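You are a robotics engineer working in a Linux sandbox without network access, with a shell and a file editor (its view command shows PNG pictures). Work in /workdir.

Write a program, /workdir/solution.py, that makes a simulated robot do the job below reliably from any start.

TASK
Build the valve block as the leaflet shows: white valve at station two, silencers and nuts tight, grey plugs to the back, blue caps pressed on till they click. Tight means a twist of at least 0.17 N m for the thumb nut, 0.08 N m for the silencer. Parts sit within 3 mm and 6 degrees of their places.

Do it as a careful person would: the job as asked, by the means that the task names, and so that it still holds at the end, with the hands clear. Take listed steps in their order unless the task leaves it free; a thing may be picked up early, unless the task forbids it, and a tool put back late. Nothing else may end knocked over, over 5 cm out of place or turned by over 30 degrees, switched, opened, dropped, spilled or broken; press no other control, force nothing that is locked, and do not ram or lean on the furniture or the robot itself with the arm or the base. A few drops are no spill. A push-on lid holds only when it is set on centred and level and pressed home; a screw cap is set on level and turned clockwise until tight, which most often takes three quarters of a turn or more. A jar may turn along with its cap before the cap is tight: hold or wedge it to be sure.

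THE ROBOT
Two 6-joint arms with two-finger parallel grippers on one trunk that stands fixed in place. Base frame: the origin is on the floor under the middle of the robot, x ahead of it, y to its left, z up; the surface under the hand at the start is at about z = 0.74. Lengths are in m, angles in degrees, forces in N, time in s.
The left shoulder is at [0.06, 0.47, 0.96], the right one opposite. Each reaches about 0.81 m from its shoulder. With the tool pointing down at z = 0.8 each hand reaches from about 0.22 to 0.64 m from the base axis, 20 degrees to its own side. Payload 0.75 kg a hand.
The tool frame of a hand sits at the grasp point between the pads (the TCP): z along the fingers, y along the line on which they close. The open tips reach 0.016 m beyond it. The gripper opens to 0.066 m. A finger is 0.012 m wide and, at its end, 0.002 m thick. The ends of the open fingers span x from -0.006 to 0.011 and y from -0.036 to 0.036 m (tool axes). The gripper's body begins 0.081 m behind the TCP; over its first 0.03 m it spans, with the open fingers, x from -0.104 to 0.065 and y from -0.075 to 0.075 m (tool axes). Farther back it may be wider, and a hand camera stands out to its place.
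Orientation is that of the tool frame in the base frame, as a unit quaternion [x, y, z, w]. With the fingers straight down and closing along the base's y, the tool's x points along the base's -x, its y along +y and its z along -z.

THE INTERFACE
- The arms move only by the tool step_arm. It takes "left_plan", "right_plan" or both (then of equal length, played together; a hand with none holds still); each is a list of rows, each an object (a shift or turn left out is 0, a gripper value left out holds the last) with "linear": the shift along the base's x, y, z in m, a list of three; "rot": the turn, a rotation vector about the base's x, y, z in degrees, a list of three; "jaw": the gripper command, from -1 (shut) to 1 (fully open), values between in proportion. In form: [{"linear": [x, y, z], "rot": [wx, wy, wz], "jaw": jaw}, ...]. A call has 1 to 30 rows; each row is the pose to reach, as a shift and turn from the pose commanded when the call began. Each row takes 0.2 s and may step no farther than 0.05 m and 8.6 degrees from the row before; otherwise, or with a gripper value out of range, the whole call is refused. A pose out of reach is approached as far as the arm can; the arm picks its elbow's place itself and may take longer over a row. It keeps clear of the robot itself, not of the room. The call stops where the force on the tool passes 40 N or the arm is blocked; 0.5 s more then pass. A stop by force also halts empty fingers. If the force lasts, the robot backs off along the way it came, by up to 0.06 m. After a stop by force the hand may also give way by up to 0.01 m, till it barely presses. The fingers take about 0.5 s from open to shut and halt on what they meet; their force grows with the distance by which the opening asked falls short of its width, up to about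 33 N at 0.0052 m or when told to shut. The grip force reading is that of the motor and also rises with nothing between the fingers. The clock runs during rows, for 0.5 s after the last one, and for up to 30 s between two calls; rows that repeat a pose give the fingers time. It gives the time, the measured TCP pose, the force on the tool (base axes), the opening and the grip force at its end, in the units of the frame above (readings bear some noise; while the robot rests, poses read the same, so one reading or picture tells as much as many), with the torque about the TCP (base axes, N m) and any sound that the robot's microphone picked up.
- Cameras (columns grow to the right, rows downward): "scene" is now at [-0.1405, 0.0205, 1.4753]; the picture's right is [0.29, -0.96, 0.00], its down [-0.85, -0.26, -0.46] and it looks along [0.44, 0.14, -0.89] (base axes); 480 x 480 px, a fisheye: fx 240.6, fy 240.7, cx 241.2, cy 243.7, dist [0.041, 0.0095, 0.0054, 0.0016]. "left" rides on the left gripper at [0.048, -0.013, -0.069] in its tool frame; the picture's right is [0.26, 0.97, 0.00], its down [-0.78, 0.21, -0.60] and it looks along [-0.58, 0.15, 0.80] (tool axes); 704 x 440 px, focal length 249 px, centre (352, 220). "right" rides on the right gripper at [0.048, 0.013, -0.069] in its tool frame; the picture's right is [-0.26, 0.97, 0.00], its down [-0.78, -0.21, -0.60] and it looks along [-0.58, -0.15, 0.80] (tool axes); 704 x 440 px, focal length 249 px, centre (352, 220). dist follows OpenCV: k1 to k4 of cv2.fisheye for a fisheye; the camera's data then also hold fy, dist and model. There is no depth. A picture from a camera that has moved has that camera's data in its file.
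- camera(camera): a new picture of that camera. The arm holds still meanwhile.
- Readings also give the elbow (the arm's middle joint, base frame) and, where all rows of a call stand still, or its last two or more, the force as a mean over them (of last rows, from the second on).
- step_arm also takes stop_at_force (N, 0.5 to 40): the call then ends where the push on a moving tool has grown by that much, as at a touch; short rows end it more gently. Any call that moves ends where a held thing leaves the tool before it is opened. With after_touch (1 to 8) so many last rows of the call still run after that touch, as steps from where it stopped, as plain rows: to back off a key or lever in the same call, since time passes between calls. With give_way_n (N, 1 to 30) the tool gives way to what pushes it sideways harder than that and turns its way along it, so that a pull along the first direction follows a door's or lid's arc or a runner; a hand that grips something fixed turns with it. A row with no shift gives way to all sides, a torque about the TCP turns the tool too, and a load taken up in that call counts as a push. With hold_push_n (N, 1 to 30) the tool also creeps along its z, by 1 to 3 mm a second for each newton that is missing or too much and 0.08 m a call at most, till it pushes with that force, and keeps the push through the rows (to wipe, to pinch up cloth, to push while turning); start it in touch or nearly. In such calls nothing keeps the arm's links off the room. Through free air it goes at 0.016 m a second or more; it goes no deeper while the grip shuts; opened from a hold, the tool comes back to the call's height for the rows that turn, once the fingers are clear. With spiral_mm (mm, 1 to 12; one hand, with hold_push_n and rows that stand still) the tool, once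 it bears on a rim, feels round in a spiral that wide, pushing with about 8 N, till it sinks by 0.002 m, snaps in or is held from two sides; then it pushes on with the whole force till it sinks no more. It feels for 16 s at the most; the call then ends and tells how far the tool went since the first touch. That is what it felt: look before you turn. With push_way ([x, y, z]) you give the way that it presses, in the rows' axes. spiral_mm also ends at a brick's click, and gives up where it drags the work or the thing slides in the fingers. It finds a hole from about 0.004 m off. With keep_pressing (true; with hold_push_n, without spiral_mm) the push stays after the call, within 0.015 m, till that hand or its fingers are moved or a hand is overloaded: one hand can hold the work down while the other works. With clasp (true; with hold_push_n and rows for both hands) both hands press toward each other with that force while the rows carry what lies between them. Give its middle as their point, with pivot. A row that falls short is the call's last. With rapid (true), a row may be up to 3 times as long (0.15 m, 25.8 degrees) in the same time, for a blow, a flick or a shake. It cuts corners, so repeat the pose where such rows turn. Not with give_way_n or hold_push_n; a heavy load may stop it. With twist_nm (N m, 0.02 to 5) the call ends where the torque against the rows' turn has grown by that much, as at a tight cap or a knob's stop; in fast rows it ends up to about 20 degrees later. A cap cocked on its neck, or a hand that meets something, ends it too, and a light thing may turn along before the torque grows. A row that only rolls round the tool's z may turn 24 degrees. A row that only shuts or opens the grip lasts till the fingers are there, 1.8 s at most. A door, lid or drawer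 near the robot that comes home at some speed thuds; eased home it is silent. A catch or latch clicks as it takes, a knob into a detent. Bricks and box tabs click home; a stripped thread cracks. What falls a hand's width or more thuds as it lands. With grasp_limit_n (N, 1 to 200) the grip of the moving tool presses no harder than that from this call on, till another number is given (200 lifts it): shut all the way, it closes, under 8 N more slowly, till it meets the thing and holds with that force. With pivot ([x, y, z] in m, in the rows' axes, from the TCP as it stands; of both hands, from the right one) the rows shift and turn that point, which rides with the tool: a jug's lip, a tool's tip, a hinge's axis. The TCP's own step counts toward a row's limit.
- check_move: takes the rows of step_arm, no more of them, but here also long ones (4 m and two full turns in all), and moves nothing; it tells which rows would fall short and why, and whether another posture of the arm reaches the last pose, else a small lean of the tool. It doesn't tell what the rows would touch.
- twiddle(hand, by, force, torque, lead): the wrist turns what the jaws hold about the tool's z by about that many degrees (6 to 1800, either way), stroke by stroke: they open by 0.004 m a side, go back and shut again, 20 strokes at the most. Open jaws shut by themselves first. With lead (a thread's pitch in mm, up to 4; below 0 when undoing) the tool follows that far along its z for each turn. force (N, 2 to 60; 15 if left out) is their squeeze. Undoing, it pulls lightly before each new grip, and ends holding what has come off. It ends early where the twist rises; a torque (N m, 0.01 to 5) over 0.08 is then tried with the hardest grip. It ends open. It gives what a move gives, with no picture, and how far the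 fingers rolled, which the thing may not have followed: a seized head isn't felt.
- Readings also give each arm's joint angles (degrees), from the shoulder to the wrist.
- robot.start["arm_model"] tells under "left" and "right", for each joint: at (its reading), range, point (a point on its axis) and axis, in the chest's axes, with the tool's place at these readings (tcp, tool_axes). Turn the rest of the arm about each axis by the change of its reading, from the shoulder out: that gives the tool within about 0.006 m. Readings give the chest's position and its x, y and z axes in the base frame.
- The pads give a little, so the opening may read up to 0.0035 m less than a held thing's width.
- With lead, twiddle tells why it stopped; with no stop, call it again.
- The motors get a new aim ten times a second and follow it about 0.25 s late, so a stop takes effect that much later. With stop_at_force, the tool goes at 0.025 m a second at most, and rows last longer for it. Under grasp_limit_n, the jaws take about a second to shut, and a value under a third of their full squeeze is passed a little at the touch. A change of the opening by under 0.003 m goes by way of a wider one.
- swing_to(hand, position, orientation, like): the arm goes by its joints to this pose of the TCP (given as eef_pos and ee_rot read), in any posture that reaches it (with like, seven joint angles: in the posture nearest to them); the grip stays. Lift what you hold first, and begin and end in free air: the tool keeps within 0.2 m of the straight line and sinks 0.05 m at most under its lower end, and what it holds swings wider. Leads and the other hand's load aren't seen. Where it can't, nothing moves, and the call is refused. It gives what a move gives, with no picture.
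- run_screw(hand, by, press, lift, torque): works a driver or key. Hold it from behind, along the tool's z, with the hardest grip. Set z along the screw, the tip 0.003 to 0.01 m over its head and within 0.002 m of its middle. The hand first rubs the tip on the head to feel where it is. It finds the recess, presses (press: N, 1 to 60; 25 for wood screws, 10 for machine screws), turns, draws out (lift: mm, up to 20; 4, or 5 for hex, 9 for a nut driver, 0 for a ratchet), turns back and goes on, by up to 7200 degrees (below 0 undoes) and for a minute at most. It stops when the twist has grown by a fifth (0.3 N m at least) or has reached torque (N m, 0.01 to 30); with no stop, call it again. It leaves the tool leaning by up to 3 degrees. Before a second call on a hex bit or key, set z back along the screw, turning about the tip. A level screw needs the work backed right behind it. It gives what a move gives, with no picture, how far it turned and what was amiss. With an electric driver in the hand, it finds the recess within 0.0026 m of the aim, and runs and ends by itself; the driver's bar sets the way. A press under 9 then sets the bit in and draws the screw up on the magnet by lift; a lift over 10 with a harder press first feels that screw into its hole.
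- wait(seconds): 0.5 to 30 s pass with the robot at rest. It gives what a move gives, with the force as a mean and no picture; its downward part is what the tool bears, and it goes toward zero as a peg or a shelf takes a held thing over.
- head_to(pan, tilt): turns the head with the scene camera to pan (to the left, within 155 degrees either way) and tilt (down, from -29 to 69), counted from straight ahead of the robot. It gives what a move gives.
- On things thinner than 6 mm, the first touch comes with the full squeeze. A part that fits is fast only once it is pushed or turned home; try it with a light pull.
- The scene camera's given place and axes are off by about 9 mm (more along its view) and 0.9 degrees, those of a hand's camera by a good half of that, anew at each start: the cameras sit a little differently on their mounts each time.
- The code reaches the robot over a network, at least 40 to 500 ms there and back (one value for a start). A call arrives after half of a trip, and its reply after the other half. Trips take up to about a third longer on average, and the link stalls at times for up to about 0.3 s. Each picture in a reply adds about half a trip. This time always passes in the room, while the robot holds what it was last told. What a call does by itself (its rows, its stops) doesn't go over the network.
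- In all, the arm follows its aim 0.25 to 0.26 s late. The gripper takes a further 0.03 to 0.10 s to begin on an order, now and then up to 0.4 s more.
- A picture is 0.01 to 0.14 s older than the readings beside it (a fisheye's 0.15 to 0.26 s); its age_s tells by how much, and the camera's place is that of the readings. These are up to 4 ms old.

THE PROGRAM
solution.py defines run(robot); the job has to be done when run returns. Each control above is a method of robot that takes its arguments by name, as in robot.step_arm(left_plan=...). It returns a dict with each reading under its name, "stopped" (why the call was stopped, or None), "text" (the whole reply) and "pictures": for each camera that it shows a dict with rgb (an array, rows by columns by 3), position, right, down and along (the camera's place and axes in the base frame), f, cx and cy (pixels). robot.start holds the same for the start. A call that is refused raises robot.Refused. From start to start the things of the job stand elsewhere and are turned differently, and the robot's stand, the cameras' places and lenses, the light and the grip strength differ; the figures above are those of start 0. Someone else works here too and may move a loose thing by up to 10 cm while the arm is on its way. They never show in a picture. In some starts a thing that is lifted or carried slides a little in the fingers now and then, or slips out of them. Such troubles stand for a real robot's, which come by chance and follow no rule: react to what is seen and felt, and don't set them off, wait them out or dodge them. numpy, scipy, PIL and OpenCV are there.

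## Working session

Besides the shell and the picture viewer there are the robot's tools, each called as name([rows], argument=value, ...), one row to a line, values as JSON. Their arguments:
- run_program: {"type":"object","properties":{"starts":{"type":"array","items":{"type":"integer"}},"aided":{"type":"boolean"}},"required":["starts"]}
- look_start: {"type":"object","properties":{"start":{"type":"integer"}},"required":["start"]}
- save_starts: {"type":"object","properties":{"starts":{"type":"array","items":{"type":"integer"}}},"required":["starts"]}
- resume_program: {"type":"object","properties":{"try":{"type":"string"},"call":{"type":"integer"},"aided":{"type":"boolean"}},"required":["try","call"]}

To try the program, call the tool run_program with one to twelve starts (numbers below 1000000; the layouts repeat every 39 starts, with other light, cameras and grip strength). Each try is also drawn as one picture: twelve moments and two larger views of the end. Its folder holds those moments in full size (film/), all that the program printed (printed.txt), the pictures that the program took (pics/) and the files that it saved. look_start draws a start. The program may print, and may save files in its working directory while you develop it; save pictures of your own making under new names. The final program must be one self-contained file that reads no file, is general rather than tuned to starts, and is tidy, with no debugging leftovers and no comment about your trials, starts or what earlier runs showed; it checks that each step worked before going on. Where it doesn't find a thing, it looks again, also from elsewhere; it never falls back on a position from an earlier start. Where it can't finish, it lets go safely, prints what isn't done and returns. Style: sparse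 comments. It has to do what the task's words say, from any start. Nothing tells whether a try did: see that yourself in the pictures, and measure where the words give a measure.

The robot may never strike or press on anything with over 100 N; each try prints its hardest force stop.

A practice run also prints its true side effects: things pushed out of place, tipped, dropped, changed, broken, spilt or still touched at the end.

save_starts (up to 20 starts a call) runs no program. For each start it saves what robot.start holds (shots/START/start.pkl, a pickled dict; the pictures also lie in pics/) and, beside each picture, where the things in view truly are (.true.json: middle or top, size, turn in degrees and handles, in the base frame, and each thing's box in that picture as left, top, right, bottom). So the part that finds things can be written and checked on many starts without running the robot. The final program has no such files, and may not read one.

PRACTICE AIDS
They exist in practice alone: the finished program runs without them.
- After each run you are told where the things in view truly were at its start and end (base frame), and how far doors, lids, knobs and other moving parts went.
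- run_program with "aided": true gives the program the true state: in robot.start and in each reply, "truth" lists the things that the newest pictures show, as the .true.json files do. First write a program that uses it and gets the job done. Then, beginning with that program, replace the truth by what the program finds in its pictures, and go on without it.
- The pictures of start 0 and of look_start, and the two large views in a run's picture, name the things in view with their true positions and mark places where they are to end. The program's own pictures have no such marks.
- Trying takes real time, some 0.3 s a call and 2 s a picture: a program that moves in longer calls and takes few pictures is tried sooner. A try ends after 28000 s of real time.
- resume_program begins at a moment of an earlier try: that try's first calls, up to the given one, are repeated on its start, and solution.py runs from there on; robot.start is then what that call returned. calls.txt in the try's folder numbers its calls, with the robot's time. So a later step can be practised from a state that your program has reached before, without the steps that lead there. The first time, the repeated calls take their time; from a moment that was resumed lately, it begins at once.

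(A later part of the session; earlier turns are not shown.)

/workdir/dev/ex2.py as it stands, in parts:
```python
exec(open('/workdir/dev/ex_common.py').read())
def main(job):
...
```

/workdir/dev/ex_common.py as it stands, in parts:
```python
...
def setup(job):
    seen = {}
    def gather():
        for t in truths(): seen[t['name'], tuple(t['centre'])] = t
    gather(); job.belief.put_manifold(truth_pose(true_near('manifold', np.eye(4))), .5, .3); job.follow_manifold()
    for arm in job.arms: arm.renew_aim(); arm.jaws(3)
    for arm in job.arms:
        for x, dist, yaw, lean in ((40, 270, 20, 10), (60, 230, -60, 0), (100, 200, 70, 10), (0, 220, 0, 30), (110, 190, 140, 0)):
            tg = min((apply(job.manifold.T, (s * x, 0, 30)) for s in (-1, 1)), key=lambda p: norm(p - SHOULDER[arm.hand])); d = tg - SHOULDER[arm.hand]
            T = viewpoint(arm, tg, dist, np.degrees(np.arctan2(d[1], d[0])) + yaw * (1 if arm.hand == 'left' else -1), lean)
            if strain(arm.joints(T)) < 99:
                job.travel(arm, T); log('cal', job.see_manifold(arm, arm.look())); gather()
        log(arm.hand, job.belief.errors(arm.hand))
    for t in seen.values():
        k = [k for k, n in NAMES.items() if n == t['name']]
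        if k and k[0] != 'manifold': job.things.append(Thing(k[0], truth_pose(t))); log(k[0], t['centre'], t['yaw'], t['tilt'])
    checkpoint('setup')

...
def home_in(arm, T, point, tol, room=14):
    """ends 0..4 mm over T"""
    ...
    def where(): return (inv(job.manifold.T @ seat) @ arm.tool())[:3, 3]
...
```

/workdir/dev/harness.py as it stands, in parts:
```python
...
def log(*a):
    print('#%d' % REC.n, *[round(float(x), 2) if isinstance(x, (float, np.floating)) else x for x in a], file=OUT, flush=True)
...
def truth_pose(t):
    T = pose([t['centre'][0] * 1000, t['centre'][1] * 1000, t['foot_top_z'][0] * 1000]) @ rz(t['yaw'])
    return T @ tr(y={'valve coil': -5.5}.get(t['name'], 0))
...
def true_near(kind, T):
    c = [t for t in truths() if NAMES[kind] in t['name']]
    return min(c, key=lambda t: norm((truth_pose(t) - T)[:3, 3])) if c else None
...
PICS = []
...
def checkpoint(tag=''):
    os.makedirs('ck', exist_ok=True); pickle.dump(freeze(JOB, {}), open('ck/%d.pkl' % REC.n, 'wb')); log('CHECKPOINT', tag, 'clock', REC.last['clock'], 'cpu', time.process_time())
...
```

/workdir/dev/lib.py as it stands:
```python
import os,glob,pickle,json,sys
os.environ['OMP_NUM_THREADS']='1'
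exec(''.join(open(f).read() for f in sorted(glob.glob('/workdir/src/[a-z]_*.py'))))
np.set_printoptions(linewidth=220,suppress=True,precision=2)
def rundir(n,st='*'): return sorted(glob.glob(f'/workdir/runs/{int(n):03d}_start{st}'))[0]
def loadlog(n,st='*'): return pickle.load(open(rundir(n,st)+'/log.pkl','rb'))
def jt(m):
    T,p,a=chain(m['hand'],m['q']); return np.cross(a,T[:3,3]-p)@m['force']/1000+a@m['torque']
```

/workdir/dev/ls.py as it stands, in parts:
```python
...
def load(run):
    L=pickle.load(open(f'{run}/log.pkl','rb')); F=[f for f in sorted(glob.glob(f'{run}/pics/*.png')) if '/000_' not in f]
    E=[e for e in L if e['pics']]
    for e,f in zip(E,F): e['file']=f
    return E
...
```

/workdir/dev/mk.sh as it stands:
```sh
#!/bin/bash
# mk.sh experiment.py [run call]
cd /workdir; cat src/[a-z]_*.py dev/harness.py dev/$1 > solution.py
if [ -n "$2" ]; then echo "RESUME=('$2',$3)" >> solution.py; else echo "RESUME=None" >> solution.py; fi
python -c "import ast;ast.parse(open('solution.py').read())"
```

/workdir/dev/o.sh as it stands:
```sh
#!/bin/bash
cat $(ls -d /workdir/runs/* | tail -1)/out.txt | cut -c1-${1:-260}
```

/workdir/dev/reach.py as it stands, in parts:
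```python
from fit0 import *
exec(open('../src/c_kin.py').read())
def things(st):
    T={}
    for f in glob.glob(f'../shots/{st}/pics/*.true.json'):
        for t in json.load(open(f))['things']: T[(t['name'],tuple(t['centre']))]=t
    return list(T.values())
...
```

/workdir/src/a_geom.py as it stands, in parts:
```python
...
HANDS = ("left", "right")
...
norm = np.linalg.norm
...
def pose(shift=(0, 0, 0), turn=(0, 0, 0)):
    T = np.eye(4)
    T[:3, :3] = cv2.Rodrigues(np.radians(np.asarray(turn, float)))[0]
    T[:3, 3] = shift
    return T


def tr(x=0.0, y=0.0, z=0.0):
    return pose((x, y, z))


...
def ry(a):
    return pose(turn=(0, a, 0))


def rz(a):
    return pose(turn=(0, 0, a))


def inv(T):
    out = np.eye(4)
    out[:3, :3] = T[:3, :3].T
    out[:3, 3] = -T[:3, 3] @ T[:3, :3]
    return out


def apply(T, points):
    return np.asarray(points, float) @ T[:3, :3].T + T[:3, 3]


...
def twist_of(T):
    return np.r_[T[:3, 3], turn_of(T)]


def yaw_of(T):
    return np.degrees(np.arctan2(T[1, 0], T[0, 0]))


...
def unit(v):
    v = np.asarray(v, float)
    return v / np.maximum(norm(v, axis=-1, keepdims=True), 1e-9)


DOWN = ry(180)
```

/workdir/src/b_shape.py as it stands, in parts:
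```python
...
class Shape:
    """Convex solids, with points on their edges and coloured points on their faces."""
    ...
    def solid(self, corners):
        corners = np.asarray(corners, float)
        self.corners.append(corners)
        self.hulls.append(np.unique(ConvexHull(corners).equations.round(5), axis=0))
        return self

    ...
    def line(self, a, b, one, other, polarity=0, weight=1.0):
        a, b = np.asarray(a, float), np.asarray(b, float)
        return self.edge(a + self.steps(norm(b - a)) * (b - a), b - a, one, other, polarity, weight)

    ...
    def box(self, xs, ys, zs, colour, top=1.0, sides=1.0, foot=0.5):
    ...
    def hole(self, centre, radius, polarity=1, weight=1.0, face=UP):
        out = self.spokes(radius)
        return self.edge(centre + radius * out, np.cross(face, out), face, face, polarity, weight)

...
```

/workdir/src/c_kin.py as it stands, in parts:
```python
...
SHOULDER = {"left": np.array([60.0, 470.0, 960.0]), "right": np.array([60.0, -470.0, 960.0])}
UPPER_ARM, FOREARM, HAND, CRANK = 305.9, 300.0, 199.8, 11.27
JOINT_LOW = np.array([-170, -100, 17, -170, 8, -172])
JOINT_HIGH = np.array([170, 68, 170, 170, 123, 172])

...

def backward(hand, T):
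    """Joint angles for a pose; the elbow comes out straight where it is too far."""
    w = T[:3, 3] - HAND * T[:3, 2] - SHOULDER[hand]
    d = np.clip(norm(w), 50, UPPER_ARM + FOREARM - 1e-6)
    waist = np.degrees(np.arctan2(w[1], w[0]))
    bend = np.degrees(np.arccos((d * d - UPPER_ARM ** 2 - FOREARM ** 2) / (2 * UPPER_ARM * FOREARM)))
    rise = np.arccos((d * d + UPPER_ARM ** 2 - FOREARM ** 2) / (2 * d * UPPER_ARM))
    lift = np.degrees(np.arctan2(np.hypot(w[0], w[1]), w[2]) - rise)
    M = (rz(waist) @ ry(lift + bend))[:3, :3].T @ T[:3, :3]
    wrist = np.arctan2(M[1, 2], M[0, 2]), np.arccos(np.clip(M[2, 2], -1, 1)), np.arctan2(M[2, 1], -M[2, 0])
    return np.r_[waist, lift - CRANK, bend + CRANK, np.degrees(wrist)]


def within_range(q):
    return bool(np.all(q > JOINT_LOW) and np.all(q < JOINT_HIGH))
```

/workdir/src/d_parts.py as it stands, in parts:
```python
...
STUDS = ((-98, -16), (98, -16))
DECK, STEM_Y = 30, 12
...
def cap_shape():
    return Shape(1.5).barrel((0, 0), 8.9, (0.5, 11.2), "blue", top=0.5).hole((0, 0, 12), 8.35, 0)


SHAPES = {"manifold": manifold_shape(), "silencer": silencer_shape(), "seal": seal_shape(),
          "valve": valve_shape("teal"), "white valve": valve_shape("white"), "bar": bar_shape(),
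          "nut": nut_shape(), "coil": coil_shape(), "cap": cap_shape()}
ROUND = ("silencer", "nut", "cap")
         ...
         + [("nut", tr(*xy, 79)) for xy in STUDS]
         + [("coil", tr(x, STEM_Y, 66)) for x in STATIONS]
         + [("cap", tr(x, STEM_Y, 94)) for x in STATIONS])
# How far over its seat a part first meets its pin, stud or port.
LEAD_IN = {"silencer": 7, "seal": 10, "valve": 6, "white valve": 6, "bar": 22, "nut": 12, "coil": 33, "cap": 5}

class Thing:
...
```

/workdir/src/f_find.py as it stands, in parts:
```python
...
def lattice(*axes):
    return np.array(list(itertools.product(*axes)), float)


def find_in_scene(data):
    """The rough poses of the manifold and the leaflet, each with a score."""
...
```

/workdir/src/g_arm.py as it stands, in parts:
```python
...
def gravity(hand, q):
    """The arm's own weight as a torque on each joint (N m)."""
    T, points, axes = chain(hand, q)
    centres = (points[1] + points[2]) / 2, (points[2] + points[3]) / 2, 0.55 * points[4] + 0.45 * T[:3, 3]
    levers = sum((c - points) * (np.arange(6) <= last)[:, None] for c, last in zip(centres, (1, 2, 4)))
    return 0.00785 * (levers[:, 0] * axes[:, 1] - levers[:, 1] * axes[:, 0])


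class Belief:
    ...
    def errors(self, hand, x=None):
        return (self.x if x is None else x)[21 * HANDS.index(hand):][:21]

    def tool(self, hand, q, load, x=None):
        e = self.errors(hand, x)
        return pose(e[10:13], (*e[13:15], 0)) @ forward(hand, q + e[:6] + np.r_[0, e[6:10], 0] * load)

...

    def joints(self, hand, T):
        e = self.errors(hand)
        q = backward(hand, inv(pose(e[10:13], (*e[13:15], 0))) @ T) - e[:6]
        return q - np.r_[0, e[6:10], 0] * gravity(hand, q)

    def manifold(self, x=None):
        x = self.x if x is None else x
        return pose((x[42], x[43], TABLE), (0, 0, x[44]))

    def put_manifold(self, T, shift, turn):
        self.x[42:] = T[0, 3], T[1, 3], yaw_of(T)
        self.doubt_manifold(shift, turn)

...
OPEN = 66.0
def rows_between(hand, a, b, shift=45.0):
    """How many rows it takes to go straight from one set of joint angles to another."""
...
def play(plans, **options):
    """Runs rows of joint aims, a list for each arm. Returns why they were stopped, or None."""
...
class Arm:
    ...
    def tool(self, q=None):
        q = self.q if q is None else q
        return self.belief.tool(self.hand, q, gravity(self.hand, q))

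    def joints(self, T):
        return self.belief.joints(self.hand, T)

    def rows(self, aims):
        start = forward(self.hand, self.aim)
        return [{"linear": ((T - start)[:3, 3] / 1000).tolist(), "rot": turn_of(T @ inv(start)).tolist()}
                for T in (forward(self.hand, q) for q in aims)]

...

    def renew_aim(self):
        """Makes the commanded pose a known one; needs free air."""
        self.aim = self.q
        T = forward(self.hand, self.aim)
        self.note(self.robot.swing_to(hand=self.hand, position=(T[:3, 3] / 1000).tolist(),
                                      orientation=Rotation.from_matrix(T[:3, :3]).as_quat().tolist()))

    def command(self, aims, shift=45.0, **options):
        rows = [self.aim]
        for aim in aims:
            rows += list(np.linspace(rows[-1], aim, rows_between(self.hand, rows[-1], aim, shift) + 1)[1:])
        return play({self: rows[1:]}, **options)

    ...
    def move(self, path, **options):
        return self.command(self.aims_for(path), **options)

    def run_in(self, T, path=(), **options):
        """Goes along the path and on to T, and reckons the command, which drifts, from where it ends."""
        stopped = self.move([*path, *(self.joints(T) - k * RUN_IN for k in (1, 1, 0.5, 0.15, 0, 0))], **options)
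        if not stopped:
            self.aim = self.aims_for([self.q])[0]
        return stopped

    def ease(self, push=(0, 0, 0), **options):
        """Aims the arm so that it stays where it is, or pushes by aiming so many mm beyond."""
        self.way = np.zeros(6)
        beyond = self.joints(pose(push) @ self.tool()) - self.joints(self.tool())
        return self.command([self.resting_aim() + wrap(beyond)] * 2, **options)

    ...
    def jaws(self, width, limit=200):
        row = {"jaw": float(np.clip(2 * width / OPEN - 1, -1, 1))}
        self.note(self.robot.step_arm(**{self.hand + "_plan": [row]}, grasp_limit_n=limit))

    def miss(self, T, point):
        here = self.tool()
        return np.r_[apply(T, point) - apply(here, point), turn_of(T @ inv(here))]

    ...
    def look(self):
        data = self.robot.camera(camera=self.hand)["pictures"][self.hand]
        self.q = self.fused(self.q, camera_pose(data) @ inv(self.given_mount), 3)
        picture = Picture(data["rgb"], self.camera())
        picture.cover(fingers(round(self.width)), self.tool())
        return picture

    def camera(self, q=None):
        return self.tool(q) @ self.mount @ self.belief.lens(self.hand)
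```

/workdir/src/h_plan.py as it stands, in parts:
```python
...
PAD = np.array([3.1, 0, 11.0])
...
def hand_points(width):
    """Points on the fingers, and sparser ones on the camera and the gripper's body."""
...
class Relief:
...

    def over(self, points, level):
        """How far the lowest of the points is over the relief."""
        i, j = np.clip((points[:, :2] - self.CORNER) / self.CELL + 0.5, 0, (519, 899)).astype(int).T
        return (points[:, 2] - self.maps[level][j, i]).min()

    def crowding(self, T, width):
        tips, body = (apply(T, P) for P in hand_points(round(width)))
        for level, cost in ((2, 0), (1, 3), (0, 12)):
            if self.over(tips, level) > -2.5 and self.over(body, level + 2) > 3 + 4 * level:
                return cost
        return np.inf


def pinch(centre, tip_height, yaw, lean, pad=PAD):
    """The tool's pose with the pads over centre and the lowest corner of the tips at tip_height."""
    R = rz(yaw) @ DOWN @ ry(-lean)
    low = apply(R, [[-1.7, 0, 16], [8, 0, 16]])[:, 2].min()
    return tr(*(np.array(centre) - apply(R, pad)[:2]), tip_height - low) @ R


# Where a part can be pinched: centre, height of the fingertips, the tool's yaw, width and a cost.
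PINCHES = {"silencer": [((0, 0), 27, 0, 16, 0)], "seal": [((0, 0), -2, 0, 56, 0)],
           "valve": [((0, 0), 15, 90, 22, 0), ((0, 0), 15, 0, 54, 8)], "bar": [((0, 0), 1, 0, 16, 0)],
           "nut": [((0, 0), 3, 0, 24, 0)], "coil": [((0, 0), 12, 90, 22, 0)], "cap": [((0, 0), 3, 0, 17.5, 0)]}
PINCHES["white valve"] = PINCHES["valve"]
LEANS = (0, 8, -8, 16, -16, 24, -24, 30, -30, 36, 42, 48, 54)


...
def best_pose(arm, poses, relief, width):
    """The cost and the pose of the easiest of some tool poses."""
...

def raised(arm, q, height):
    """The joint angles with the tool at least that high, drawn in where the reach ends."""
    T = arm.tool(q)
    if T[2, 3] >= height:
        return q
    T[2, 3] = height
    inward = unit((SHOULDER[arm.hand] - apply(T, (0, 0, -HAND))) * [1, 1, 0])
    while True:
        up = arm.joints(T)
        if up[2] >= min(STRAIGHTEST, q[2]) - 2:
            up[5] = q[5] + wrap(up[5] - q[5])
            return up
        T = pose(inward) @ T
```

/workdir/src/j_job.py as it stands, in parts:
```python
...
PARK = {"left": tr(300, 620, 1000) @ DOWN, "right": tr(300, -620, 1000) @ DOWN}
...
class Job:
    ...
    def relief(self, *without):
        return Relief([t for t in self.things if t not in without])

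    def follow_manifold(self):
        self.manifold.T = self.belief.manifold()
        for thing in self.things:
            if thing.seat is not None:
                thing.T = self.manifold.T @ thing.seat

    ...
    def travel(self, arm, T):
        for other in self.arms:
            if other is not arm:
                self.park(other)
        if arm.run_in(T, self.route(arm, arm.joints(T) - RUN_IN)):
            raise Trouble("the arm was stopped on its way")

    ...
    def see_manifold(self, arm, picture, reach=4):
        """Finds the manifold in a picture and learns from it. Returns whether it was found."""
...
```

View /tmp/a.png

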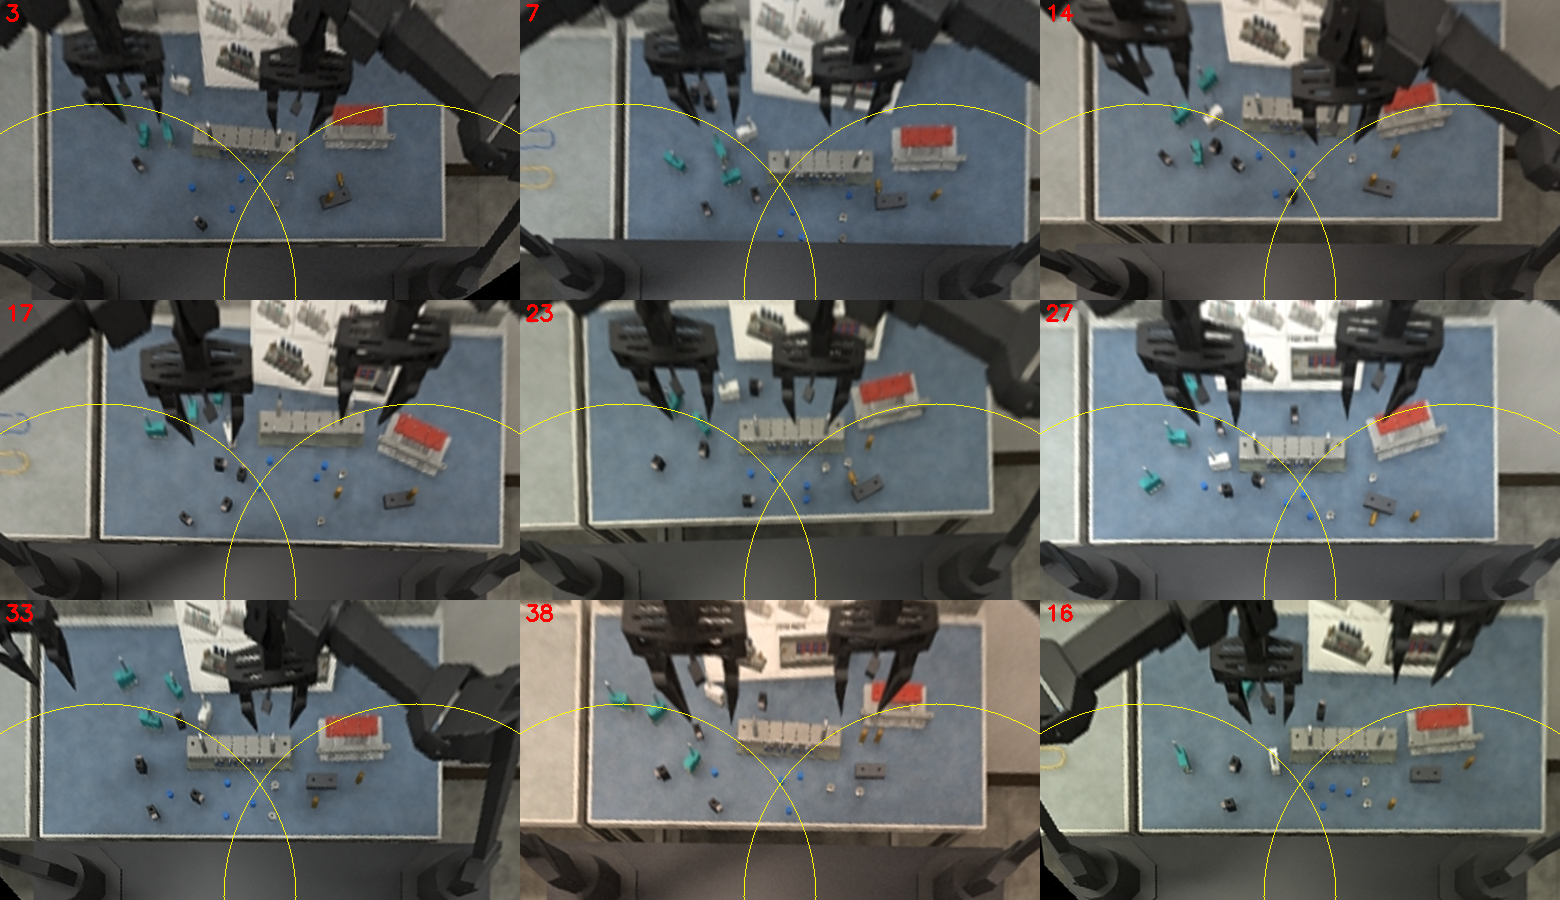

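```bash
cd /workdir; cat > dev/ex1.py <<'E'
exec(open('/workdir/dev/ex_common.py').read())
def slide(job, arm, stud, d):
    p = apply(job.manifold.T, (*stud, 0)); rel = job.relief(job.manifold)
    c, A, lean = min(((c + (lean / 8) ** 2, A, lean) for lean in (0, 8, 16, 24, 30, 36) for c, A in [best_pose(arm, [job.manifold.T @ pinch(stud, 50, a, lean) for a in range(0, 360, 60)], rel, 30)]), key=lambda c: c[0])
    log('lean', lean, c, arm.joints(A), yaw_of(inv(job.manifold.T) @ A))
    arm.jaws(34); job.travel(arm, tr(z=50) @ A); job.see_manifold(arm, arm.look()); arm.run_in(tr(z=12) @ A); home_in(arm, A, PAD, 2); arm.jaws(0); log('post', arm.width); arm.ease(); arm.look()
    T = arm.tool(); goal = pose(np.r_[d, 0]) @ T
    arm.move([arm.joints(pose(np.r_[d, 0] * s) @ T) for s in np.r_[np.linspace(.1, 1, 10), 1]]); log('slid', arm.miss(goal, PAD), arm.force, arm.width); arm.look()
    arm.ease(); arm.jaws(30); arm.move([raised(arm, arm.q, arm.tool()[2, 3] + z) for z in (10, 25, 45, 70, 70)]); arm.look()
    t = true_near('manifold', T); M = truth_pose(t); log('moved', twist_of(inv(job.manifold.T) @ M), t['tilt'], apply(M, (*stud, 0)) - p); job.belief.put_manifold(M, 1, .5); job.follow_manifold()
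def main(job):
    setup(job)
    slide(job, job.arms[0], STUDS[0], (-50, 0))
    slide(job, job.arms[1], STUDS[1], (-90, 0))
    slide(job, job.arms[0], STUDS[0], (-70, 0))
    slide(job, job.arms[1], STUDS[1], (-30, -30))
E
dev/mk.sh ex1.py
```

```text
(no output)
```

run_program(starts=[14], aided=true)

```text
start 14: the program ran to its end; ended at 166 s after 87 calls; force stops 0; side effects: none; picture: runs/026_start14/film.png
truly, at the start (base frame, m): valve manifold middle [0.584, 0.024, 0.785], turned -93.0 degrees; seal plate middle [0.627, -0.302, 0.757], turned -78.0 degrees; clamp bar middle [0.559, -0.317, 0.76], turned -78.0 degrees; solenoid valve middle [0.466, 0.308, 0.772], turned 93.0 degrees; valve coil middle [0.454, 0.403, 0.754], turned 137.0 degrees; solenoid valve middle [0.57, 0.261, 0.772], turned 40.0 degrees; valve coil middle [0.341, 0.035, 0.754], turned 56.0 degrees; solenoid valve middle [0.676, 0.279, 0.772], turned 41.0 degrees; valve coil middle [0.488, 0.259, 0.754], turned 63.0 degrees; solenoid valve middle [0.577, 0.355, 0.772], turned 36.0 degrees; valve coil middle [0.435, 0.19, 0.754], turned 144.0 degrees; coil cap middle [0.357, 0.082, 0.746], turned -92.0 degrees; coil cap middle [0.47, 0.132, 0.746], turned -112.0 degrees; coil cap middle [0.477, 0.034, 0.746], turned 40.0 degrees; coil cap middle [0.425, 0.028, 0.746], turned -69.0 degrees; thumb nut middle [0.459, -0.143, 0.747], turned 62.0 degrees
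truly, at the end (base frame, m): valve manifold middle [0.472, 0.014, 0.785], turned -93.0 degrees; seal plate middle [0.627, -0.302, 0.757], turned -78.0 degrees; clamp bar middle [0.559, -0.317, 0.76], turned -78.0 degrees; solenoid valve middle [0.466, 0.308, 0.772], turned 93.0 degrees; valve coil middle [0.454, 0.403, 0.754], turned 137.0 degrees; solenoid valve middle [0.57, 0.261, 0.772], turned 40.0 degrees; valve coil middle [0.341, 0.035, 0.754], turned 56.0 degrees; solenoid valve middle [0.676, 0.279, 0.772], turned 41.0 degrees; valve coil middle [0.488, 0.259, 0.754], turned 63.0 degrees; solenoid valve middle [0.577, 0.355, 0.772], turned 36.0 degrees; valve coil middle [0.424, 0.196, 0.754], turned 135.0 degrees; coil cap middle [0.357, 0.082, 0.746], turned -92.0 degrees; coil cap middle [0.419, 0.133, 0.746], turned -116.0 degrees; coil cap middle [0.414, 0.04, 0.746], turned 34.0 degrees; coil cap middle [0.413, 0.022, 0.746], turned -58.0 degrees; thumb nut middle [0.456, -0.155, 0.747], turned 81.0 degrees
```

```bash
cd /workdir; dev/o.sh | tail -50
```

```text
#7 manifold left q 0.76 seen 602 [-4.02 -2.59 -2.12 -3.03 -2.99  4.47]
#7 cal True
#7 left [-0.67  0.04  0.01  2.59 -0.67  3.2   0.    0.   -0.   -0.   -1.42 -1.89 -0.8   0.12 -0.09 -0.   -0.    0.   -0.    0.    0.01]
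#11 manifold right q 0.8 seen 610 [ 1.95 -2.82 -0.94 -1.95  1.62 -1.73]
#11 cal True
#11 right [ 0.35  0.02 -0.   -1.65 -0.25 -1.59  0.   -0.   -0.   -0.   -0.42  1.54 -0.17 -0.1  -0.04  0.   -0.    0.   -0.   -0.   -0.01]
#11 seal [0.627, -0.302, 0.757] -78.0 0
#11 bar [0.559, -0.317, 0.76] -78.0 0
#11 valve [0.466, 0.308, 0.772] 93.0 0
#11 coil [0.454, 0.403, 0.754] 137.0 0
#11 valve [0.57, 0.261, 0.772] 40.0 0
#11 coil [0.341, 0.035, 0.754] 56.0 0
#11 valve [0.676, 0.279, 0.772] 41.0 0
#11 coil [0.488, 0.259, 0.754] 63.0 0
#11 valve [0.577, 0.355, 0.772] 36.0 0
#11 coil [0.435, 0.19, 0.754] 144.0 0
#11 cap [0.357, 0.082, 0.746] -92.0 0
#11 cap [0.47, 0.132, 0.746] -112.0 0
#11 cap [0.477, 0.034, 0.746] 40.0 0
#11 cap [0.425, 0.028, 0.746] -69.0 0
#11 nut [0.459, -0.143, 0.747] 62.0 0
#11 silencer [0.385, -0.199, 0.766] 76.0 0
#11 silencer [0.47, -0.265, 0.759] 143.0 0
#11 CHECKPOINT setup clock 32.0 cpu 2.78
#11 lean 16 4.94 [-33.04  54.03  52.99  -2.43  57.58  -4.37] -120.0
#17 manifold left q 0.73 seen 568 [ 0.32 -1.26  1.46 -0.31 -0.5  -0.69]
#21   home [ -2.1   2.  -17.2] [ 1.  -1.1 -7.8] [ 1.7 -1.8 -2.5] [ 0.8 -0.9 -0.7]
#22 post 14.8
#25 slid [-9.23 -5.52 -0.36  0.45  0.9  -0.47] [ 21.6 -10.6  -6.9] 14.4
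#30 moved [ -4.74 -25.13   0.     0.     0.     8.27] 0 [-38.53   3.56   0.  ]
#30 lean 16 8.42 [38.68 58.61 44.03  0.63 61.59  5.3 ] -60.0
#35 manifold right q 0.8 seen 752 [-0.93 -0.6   1.15 -0.31  0.49  1.13]
#38   AGAIN [ -1.5  -0.8 -14.2] [-0.7 -0.6 -8.3] [2.  1.3 0. ]
#41   AGAIN [  0.2   1.2 -14.3] [ 0.6  1.1 -7.6] [ 2.2  1.9 -0.3]
#44   home [  0.6   0.2 -14.6] [ 0.6  0.1 -8. ] [ 1.4  0.6 -2.6]
#45 post 14.8
#48 slid [-12.25   6.08  -0.49  -0.66   0.99   0.93] [18.4  9.9 -6.6] 14.4
#53 moved [  4.   -45.33   0.     0.     0.   -17.54] 0 [-72.74  -3.01   0.  ]
#53 lean 8 1.04 [-35.57  50.14  59.44  -4.42  63.05   2.91] -120.0
#58 manifold left q 0.7 seen 520 [-0.75  1.72  0.24 -0.04 -0.    0.11]
#61   home [ -0.6   0.1 -13.7] [-1.5 -0.6 -7.3] [-0.4  0.  -2.9]
#62 post 14.8
#65 slid [-13.27  -9.29  -0.15   0.27   0.91  -1.67] [21.8 -9.1 -4.7] 14.4
#70 moved [ -1.97 -34.41   0.     0.     0.    13.04] 0 [-54.4    7.13   0.  ]
#70 lean 8 1.07 [43.92 49.42 61.02  0.54 61.97 14.18] -60.0
#78   home [  0.3   0.4 -11.8] [ 0.4 -0.4 -5.9] [ 0.5 -0.3 -1.9]
#79 post 14.8
#82    >> step_arm stopped in row 11 (right hand): the held thing left the tool; the commanded pose is now the measured one ['stopped in row 11 (right hand): the held thing left the tool; the commanded pose is now the measured one']
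#82 slid [ 4.35 -4.82  0.55 -0.27  0.01 -0.21] [-2.3 -1.8  0. ] 0.0
#87 moved [ 15.32 -13.79   0.     0.     0.    -4.97] 0 [-21.54 -14.53   0.  ]
```

```bash
cd /workdir/dev; cat > /tmp/d.py <<'E'
from lib import *
D={}
for st in range(39):
    T={}
    for f in glob.glob(f'../shots/{st}/pics/*.true.json'):
        for t in json.load(open(f))['things']: T[(t['name'],tuple(t['centre']))]=t
    T=list(T.values()); m=[t for t in T if 'manifold' in t['name']][0]
    for t in T: D.setdefault(t['name'],[]).append(np.r_[1000*(np.array(t['centre'][:2])-m['centre'][:2]),1000*np.array(t['centre'][:2])])
    s=[t for t in T if 'seal' in t['name']]; r=[t for t in T if 'rest' in t['name']]
    if s:
        p=np.array(s[0]['centre'][:2])*1000-(60,-470)
        if norm(p)>575 or r: print(st,'seal r',int(norm(p)),'dir',int(np.degrees(np.arctan2(p[1],p[0]))),'yaw',s[0]['yaw'], r and (rz(-r[0]['yaw'])[:2,:2]@(np.array(s[0]['centre'][:2])-r[0]['centre'][:2])*1000,r[0]['yaw']))
for k,v in D.items(): print(k,len(v),np.min(v,0),np.max(v,0))
E
PYTHONPATH=. python /tmp/d.py; python - <<'E'
from lib import *
for p in loadlog(25)['pics'][:22]: print(p['n'],p['hand'],p['tool'][:3,3].round(),[f[0] for f in p['fits']][:1],end='; ')
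E
```

```text
7 left [370.  46. 950.] ['manifold']; 9 left [422.  50. 916.] ['manifold']; 11 left [406.  79. 890.] ['manifold']; 13 left [370.  43. 887.] ['manifold']; 15 left [423. 100. 882.] ['manifold']; 19 right [356. -70. 956.] ['manifold']; 21 right [401. -88. 926.] ['manifold']; 23 right [387. -98. 893.] ['manifold']; 25 right [359. -69. 894.] ['manifold']; 27 right [ 412. -128.  886.] ['manifold']; 31 right [ 491. -341.  826.] ['seal']; 36 right [ 491. -342.  775.] ['seal']; 39 right [ 494. -341.  814.] ['seal']; 41 right [417. -15. 811.] ['seal']; 49 right [412. -13. 789.] ['seal']; 54 right [413. -14. 832.] ['manifold']; 59 left [487. 200. 826.] ['valve']; 64 left [489. 203. 769.] ['valve']; 67 left [489. 206. 808.] ['valve']; 69 left [424.  45. 826.] ['valve']; 76 left [425.  44. 807.] ['valve']; 81 left [431.  39. 856.] ['manifold']; Traceback (most recent call last):
  File "/tmp/d.py", line 1, in <module>
    from lib import *
  File "/workdir/dev/lib.py", line 3, in <module>
    exec(''.join(open(f).read() for f in sorted(glob.glob('/workdir/src/[a-z]_*.py'))))
    ~~~~^^^^^^^^^^^^^^^^^^^^^^^^^^^^^^^^^^^^^^^^^^^^^^^^^^^^^^^^^^^^^^^^^^^^^^^^^^^^^^^
  File "<string>", line 6, in <module>
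ModuleNotFoundError: No module named 'cv2'
```

```bash
cd /workdir/dev; python - < /tmp/d.py; python show.py 25 2 1 19 27 31 39 plain
```

```text
6 seal r 578 dir 16 yaw -74.0 []
12 seal r 579 dir 21 yaw -97.0 []
14 seal r 591 dir 16 yaw -78.0 []
18 seal r 587 dir 22 yaw -86.0 []
23 seal r 603 dir 14 yaw -79.0 []
31 seal r 449 dir 16 yaw -90.0 (array([ 0., 25.]), -90.0)
38 seal r 631 dir 10 yaw -92.0 []
valve manifold 39 [   0.    0.  410. -200.] [  0.   0. 584.  70.]
seal plate 39 [ -11. -349.  492. -481.] [ 140. -280.  681. -245.]
clamp bar 39 [ -75. -370.  422. -491.] [  70. -290.  611. -249.]
solenoid valve 156 [-163.   95.  284.  -11.] [278. 506. 802. 520.]
valve coil 156 [-283.  -97.  277. -158.] [250. 533. 721. 580.]
coil cap 138 [-257. -141.  245. -277.] [-81. 266. 477. 319.]
thumb nut 37 [-275. -171.  291. -294.] [-86.  35. 459.  20.]
silencer 16 [-218. -355.  289. -446.] [-20. -54. 444. -75.]
ribbed rest 1 [  57. -329.  467. -345.] [  57. -329.  467. -345.]
silencer holder 1 [-148. -258.  262. -274.] [-148. -258.  262. -274.]
leaflet 1 [ 287. -116.  697. -132.] [ 287. -116.  697. -132.]
```

View /tmp/a.png

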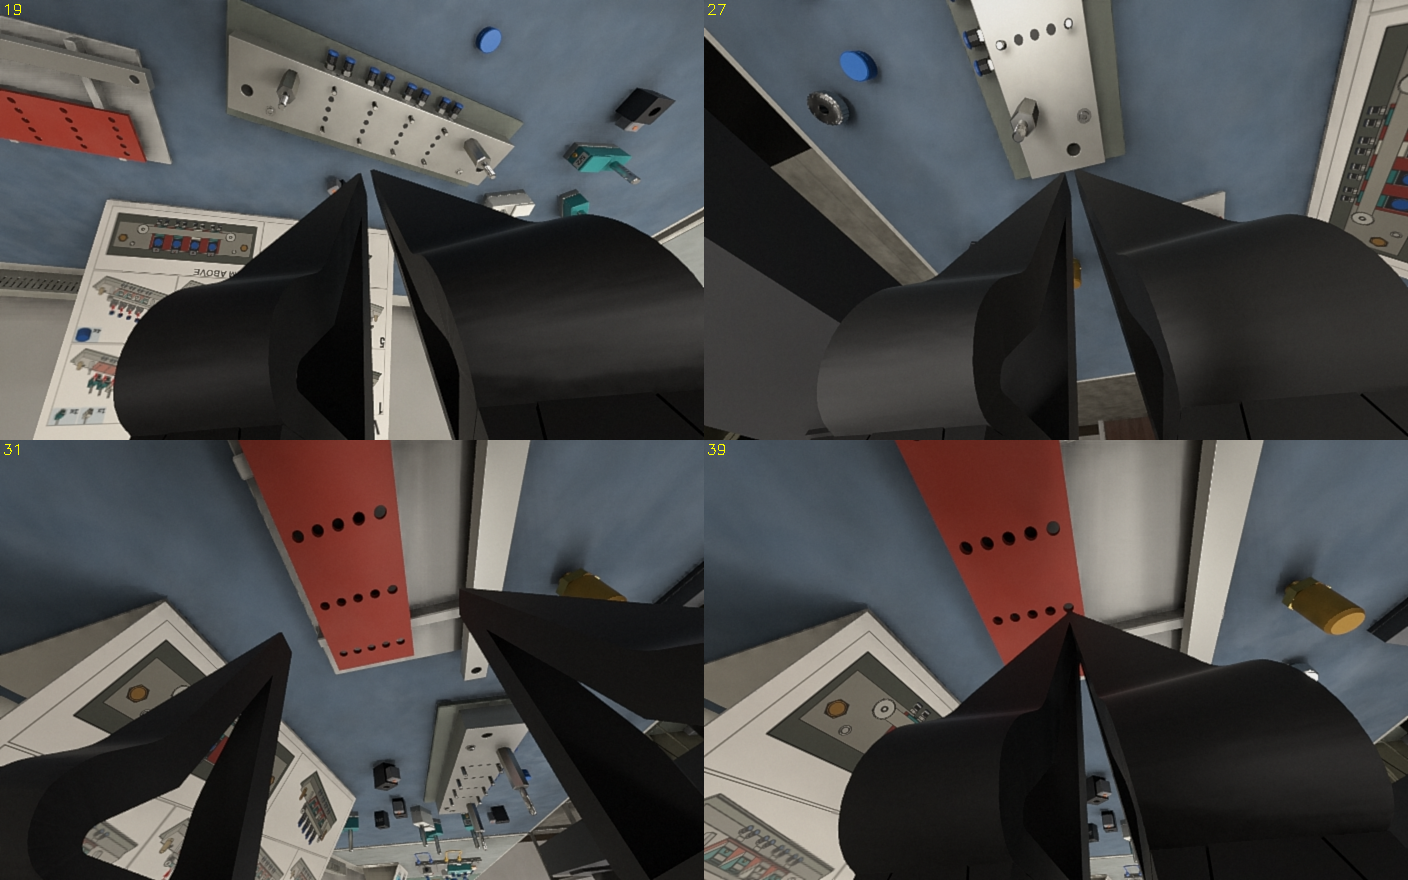

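```bash
cd /workdir; cp -r src /tmp/src_old; python - <<'E'
import re
s=open('src/c_kin.py').read()
s=s[:s.index('def backward')]+'''def backward(hand, T):
    """Joint angles for one pose or many; the elbow comes out straight where it is too far."""
    w = T[..., :3, 3] - HAND * T[..., :3, 2] - SHOULDER[hand]
    d = np.clip(norm(w, axis=-1), 50, UPPER_ARM + FOREARM - 1e-6)
    waist = np.arctan2(w[..., 1], w[..., 0])
    bend = np.arccos((d * d - UPPER_ARM ** 2 - FOREARM ** 2) / (2 * UPPER_ARM * FOREARM))
    lift = np.arccos(unit(w)[..., 2]) - np.arccos((d * d + UPPER_ARM ** 2 - FOREARM ** 2) / (2 * d * UPPER_ARM))
    x, y, z = np.moveaxis(T[..., :3, :3], (-2, -1), (0, 1))
    x, y = np.cos(waist) * x + np.sin(waist) * y, np.cos(waist) * y - np.sin(waist) * x
    x, z = np.cos(lift + bend) * x - np.sin(lift + bend) * z, np.sin(lift + bend) * x + np.cos(lift + bend) * z
    wrist = np.arctan2(y[2], x[2]), np.arccos(np.clip(z[2], -1, 1)), np.arctan2(z[1], -z[0])
    return np.degrees(np.stack([waist, lift, bend, *wrist], -1)) - [0, CRANK, -CRANK, 0, 0, 0]


def strain(q):
    """What a posture costs: more with the elbow nearly straight or a joint near its end."""
    room = np.minimum(q - JOINT_LOW, JOINT_HIGH - q)
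    cost = (np.maximum(0, 1 - room / (10, 5, 32, 80, 20, 22)) ** 2).sum(-1) * 14 + abs(q[..., 5]) / 200
    return np.where(room.min(-1) > 0, cost, np.inf)
'''
s=s.replace('[-170, -100, 17, -170, 8, -172]','[-170, -100, 28, -170, 8, -172]').replace('[170, 68, 170,','[170, 100, 170,')
open('src/c_kin.py','w').write(s)
E
python - <<'E'
import pickle
S=pickle.load(open('/workdir/shots/0/start.pkl','rb'))
m=S['arm_model']['left']
print(m if len(str(m))<2500 else str(m)[:2500])
E
grep -n "68" dev/*.py | head
```

```text
{'at': [28.35, -3.64, 0.0, 93.2, -0.06, 91.07, 28.25], 'range': [[-175.0, 175.0], [-104.0, 70.0], [0.0, 0.0], [2.0, 178.0], [-175.0, 175.0], [-105.0, 126.0], [-175.0, 175.0]], 'point': [[0.06, 0.47, -0.048], [0.06, 0.47, 0.0], [0.06, 0.47, 0.0], [0.0955, 0.4508, 0.3032], [0.2716, 0.3559, 0.3047], [0.3596, 0.3084, 0.3055], [0.3586, 0.309, 0.2007]], 'axis': [[0.0, 0.0, -1.0], [0.4748, 0.8801, 0.0], [0.0, 0.0, 0.0], [0.4748, 0.8801, 0.0], [-0.88, 0.4748, -0.0076], [0.4748, 0.8801, 0.001], [0.0093, -0.0061, 0.9999]], 'slides': [False, False, False, False, False, False, False], 'tcp': [0.3578, 0.3096, 0.1057], 'tool_axes': [[-1.0, 0.0008, 0.0085], [0.0009, 1.0, 0.0061], [-0.0085, 0.0061, -0.9999]]}
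dev/c_kin_old.py:7:JOINT_HIGH = np.array([170, 68, 170, 170, 123, 172])
dev/fit0.py:54:        S.line(I(-.3,-7.17),I(-17.25,-53.68),n,n,0,.5).line(I(2.53,-5.9),I(9.67,-41.69),n,n,0,.5)
```

```bash
cd /workdir; sed -i 's/\[170, 100, 170,/[170, 68, 170,/; s/(10, 5, 32, 80, 20, 22)/(10, 3, 32, 80, 20, 22)/' src/c_kin.py
python - <<'E'
s=open('src/g_arm.py').read()
a=s.index('    def joints(self, hand, T):'); b=s.index('    def manifold(self, x=None):')
s=s[:a]+'''    def rough_joints(self, hand, T):
        e = self.errors(hand)
        return backward(hand, inv(pose(e[10:13], (*e[13:15], 0))) @ T) - e[:6]

    def joints(self, hand, T):
        q = self.rough_joints(hand, T)
        return q - np.r_[0, self.errors(hand)[6:10], 0] * gravity(hand, q)

'''+s[b:]
a=s.index('    def renew_aim(self):'); b=s.index('    def command(self')
s=s[:a]+s[b:]
s=s.replace('''    def rows(self, aims):''','''    def strain(self, T):
        return strain(self.belief.rough_joints(self.hand, T))

    def rows(self, aims):''')
open('src/g_arm.py','w').write(s)

s=open('src/d_parts.py').read()
s=s.replace('''SHAPES = {''','''def holder_shape():
    s = Shape(3.0).box((-45, 45), (-20, 20), (0, 14), "slate")
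    s.spacing = 1.5
    return s.hole((-22, 0, 14), 5).hole((22, 0, 14), 5)


def rest_shape():
    s = Shape(4.0).box((-95, 95), (-62, 62), (0, 3), "pale", sides=0, foot=0)
    for x in (-58, 58):
        s.box((x - 4, x + 4), (-60, 60), (3, 15), None, sides=0)
    return s


def leaflet_shape():
    s = Shape(8.0)
    for low in range(0, 264, 44):
        s.solid([(x, side * (97 - 0.36 * z), z) for x in (-210, 210) for side in (-1, 1) for z in (low, low + 44)])
    sheet, face = [(-210, -2, 264), (-210, -97, 0), (210, -97, 0), (210, -2, 264)], unit((0, -1, 0.36))
    for a, b in zip(sheet, sheet[1:]):
        s.line(a, b, face, face)
    return s


SHAPES = {''').replace('"cap": cap_shape()}','"cap": cap_shape(),\n          "holder": holder_shape(), "rest": rest_shape(), "leaflet": leaflet_shape()}')
s=s.replace('STEM_Y, 66))','STEM_Y, 64))').replace('STEM_Y, 94))','STEM_Y, 92))').replace('"coil": 33, "cap": 5','"coil": 35, "cap": 7').replace('"valve": 6, "white valve": 6','"valve": 7, "white valve": 7')
open('src/d_parts.py','w').write(s)

s=open('src/h_plan.py').read()
a=s.index('    def over(self, points, level):'); b=s.index('def raised(')
s=s[:a]+'''    def over(self, points, level):
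        """How far the lowest of the points is over the relief."""
        cells = np.clip((points[..., :2] - self.CORNER) / self.CELL + 0.5, 0, (519, 899)).astype(int)
        return (points[..., 2] - self.maps[level][cells[..., 1], cells[..., 0]]).min(-1)

    def crowding(self, tools, width):
        """For each tool pose, a cost that grows as the hand's room shrinks."""
        tips, body = (P @ tools[:, :3, :3].swapaxes(1, 2) + tools[:, None, :3, 3] for P in hand_points(round(width)))
        costs = np.full(len(tools), np.inf)
        for level, cost in ((2, 0), (1, 3), (0, 12)):
            left = np.flatnonzero(costs > cost)
            costs[left[(self.over(tips[left], level) > -2.5) & (self.over(body[left], level + 2) > 3 + 4 * level)]] = cost
        return costs


def viewpoint(arm, relief, target, distance, turn=0, lean=0):
    """A tool pose, as near to the asked one as the arm allows, whose camera shows the target."""
    toward = target - SHOULDER[arm.hand]
    yaw = np.degrees(np.arctan2(toward[1], toward[0]))
    options = lattice(turn * np.array([1, 0.7, 0.4, 0]), range(0, 55, 6), distance + np.array([0, 30, 60, 100, 150]))
    tools = np.array([rz(yaw + a) @ DOWN @ ry(-b) for a, b, _ in options])
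    tools[:, :3, 3] = [target - apply(T @ arm.mount, d * unit([0, -0.3, 1])) for T, d in zip(tools, options[:, 2])]
    costs = arm.strain(tools) + relief.crowding(tr(z=-30) @ tools, OPEN) + norm((options - [turn, lean, distance]) / [8, 5, 15], axis=1)
    return tools[costs.argmin()] if costs.min() < np.inf else None


'''+s[b:]
open('src/h_plan.py','w').write(s)
E
cat > dev/ex1.py <<'E'
def main(job):
    self = job
    lines = {arm: (arm.q, arm.joints(PARK[arm.hand])) for arm in self.arms}
    n = max(rows_between(arm.hand, *l) for arm, l in lines.items()) + 1
    play({arm: list(np.linspace(*l, n + 1)[1:]) for arm, l in lines.items()})
    self.robot.head_to(pan=0, tilt=50)
    (M, s1), (L, s2) = find_in_scene(self.robot.camera(camera='scene')['pictures']['scene'])
    log('scene', twist_of(M), s1, twist_of(L), s2)
    self.belief.put_manifold(M, 14, 2); self.follow_manifold(); self.things.append(Thing('leaflet', L))
    for arm, side in zip(self.arms, (1, -1)):
        for y, distance, turn, lean in ((0, 280, 0, 0), (90, 220, -60, 0), (100, 200, 70, 0), (30, 220, 0, 35)):
            T = viewpoint(arm, self.relief(), self.manifold.T[:3, 3] + (0, side * y, DECK), distance, side * turn, lean)
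            if T is None: log('no view'); continue
            self.travel(arm, T); log('cal', arm.q.round(), self.see_manifold(arm, arm.look()))
        for x, y in ((-190, 60), (-160, 330), (40, 400), (220, 330), (160, 80)):
            T = viewpoint(arm, self.relief(), self.manifold.T[:3, 3] + (x, side * y, 0), 280)
            if T is None: log('no view'); continue
            self.travel(arm, T); log('view', arm.q.round(), self.see_manifold(arm, arm.look()))
        log(arm.hand, self.belief.errors(arm.hand))
    log(self.belief.x[42:], true_near('manifold', M))
    for p in PICS: p['camera0'] = p['camera']; p['camera'] = self.arms[HANDS.index(p['hand'])].camera(p['q'])
    checkpoint('survey')
E
dev/mk.sh ex1.py
```

```text
(no output)
```

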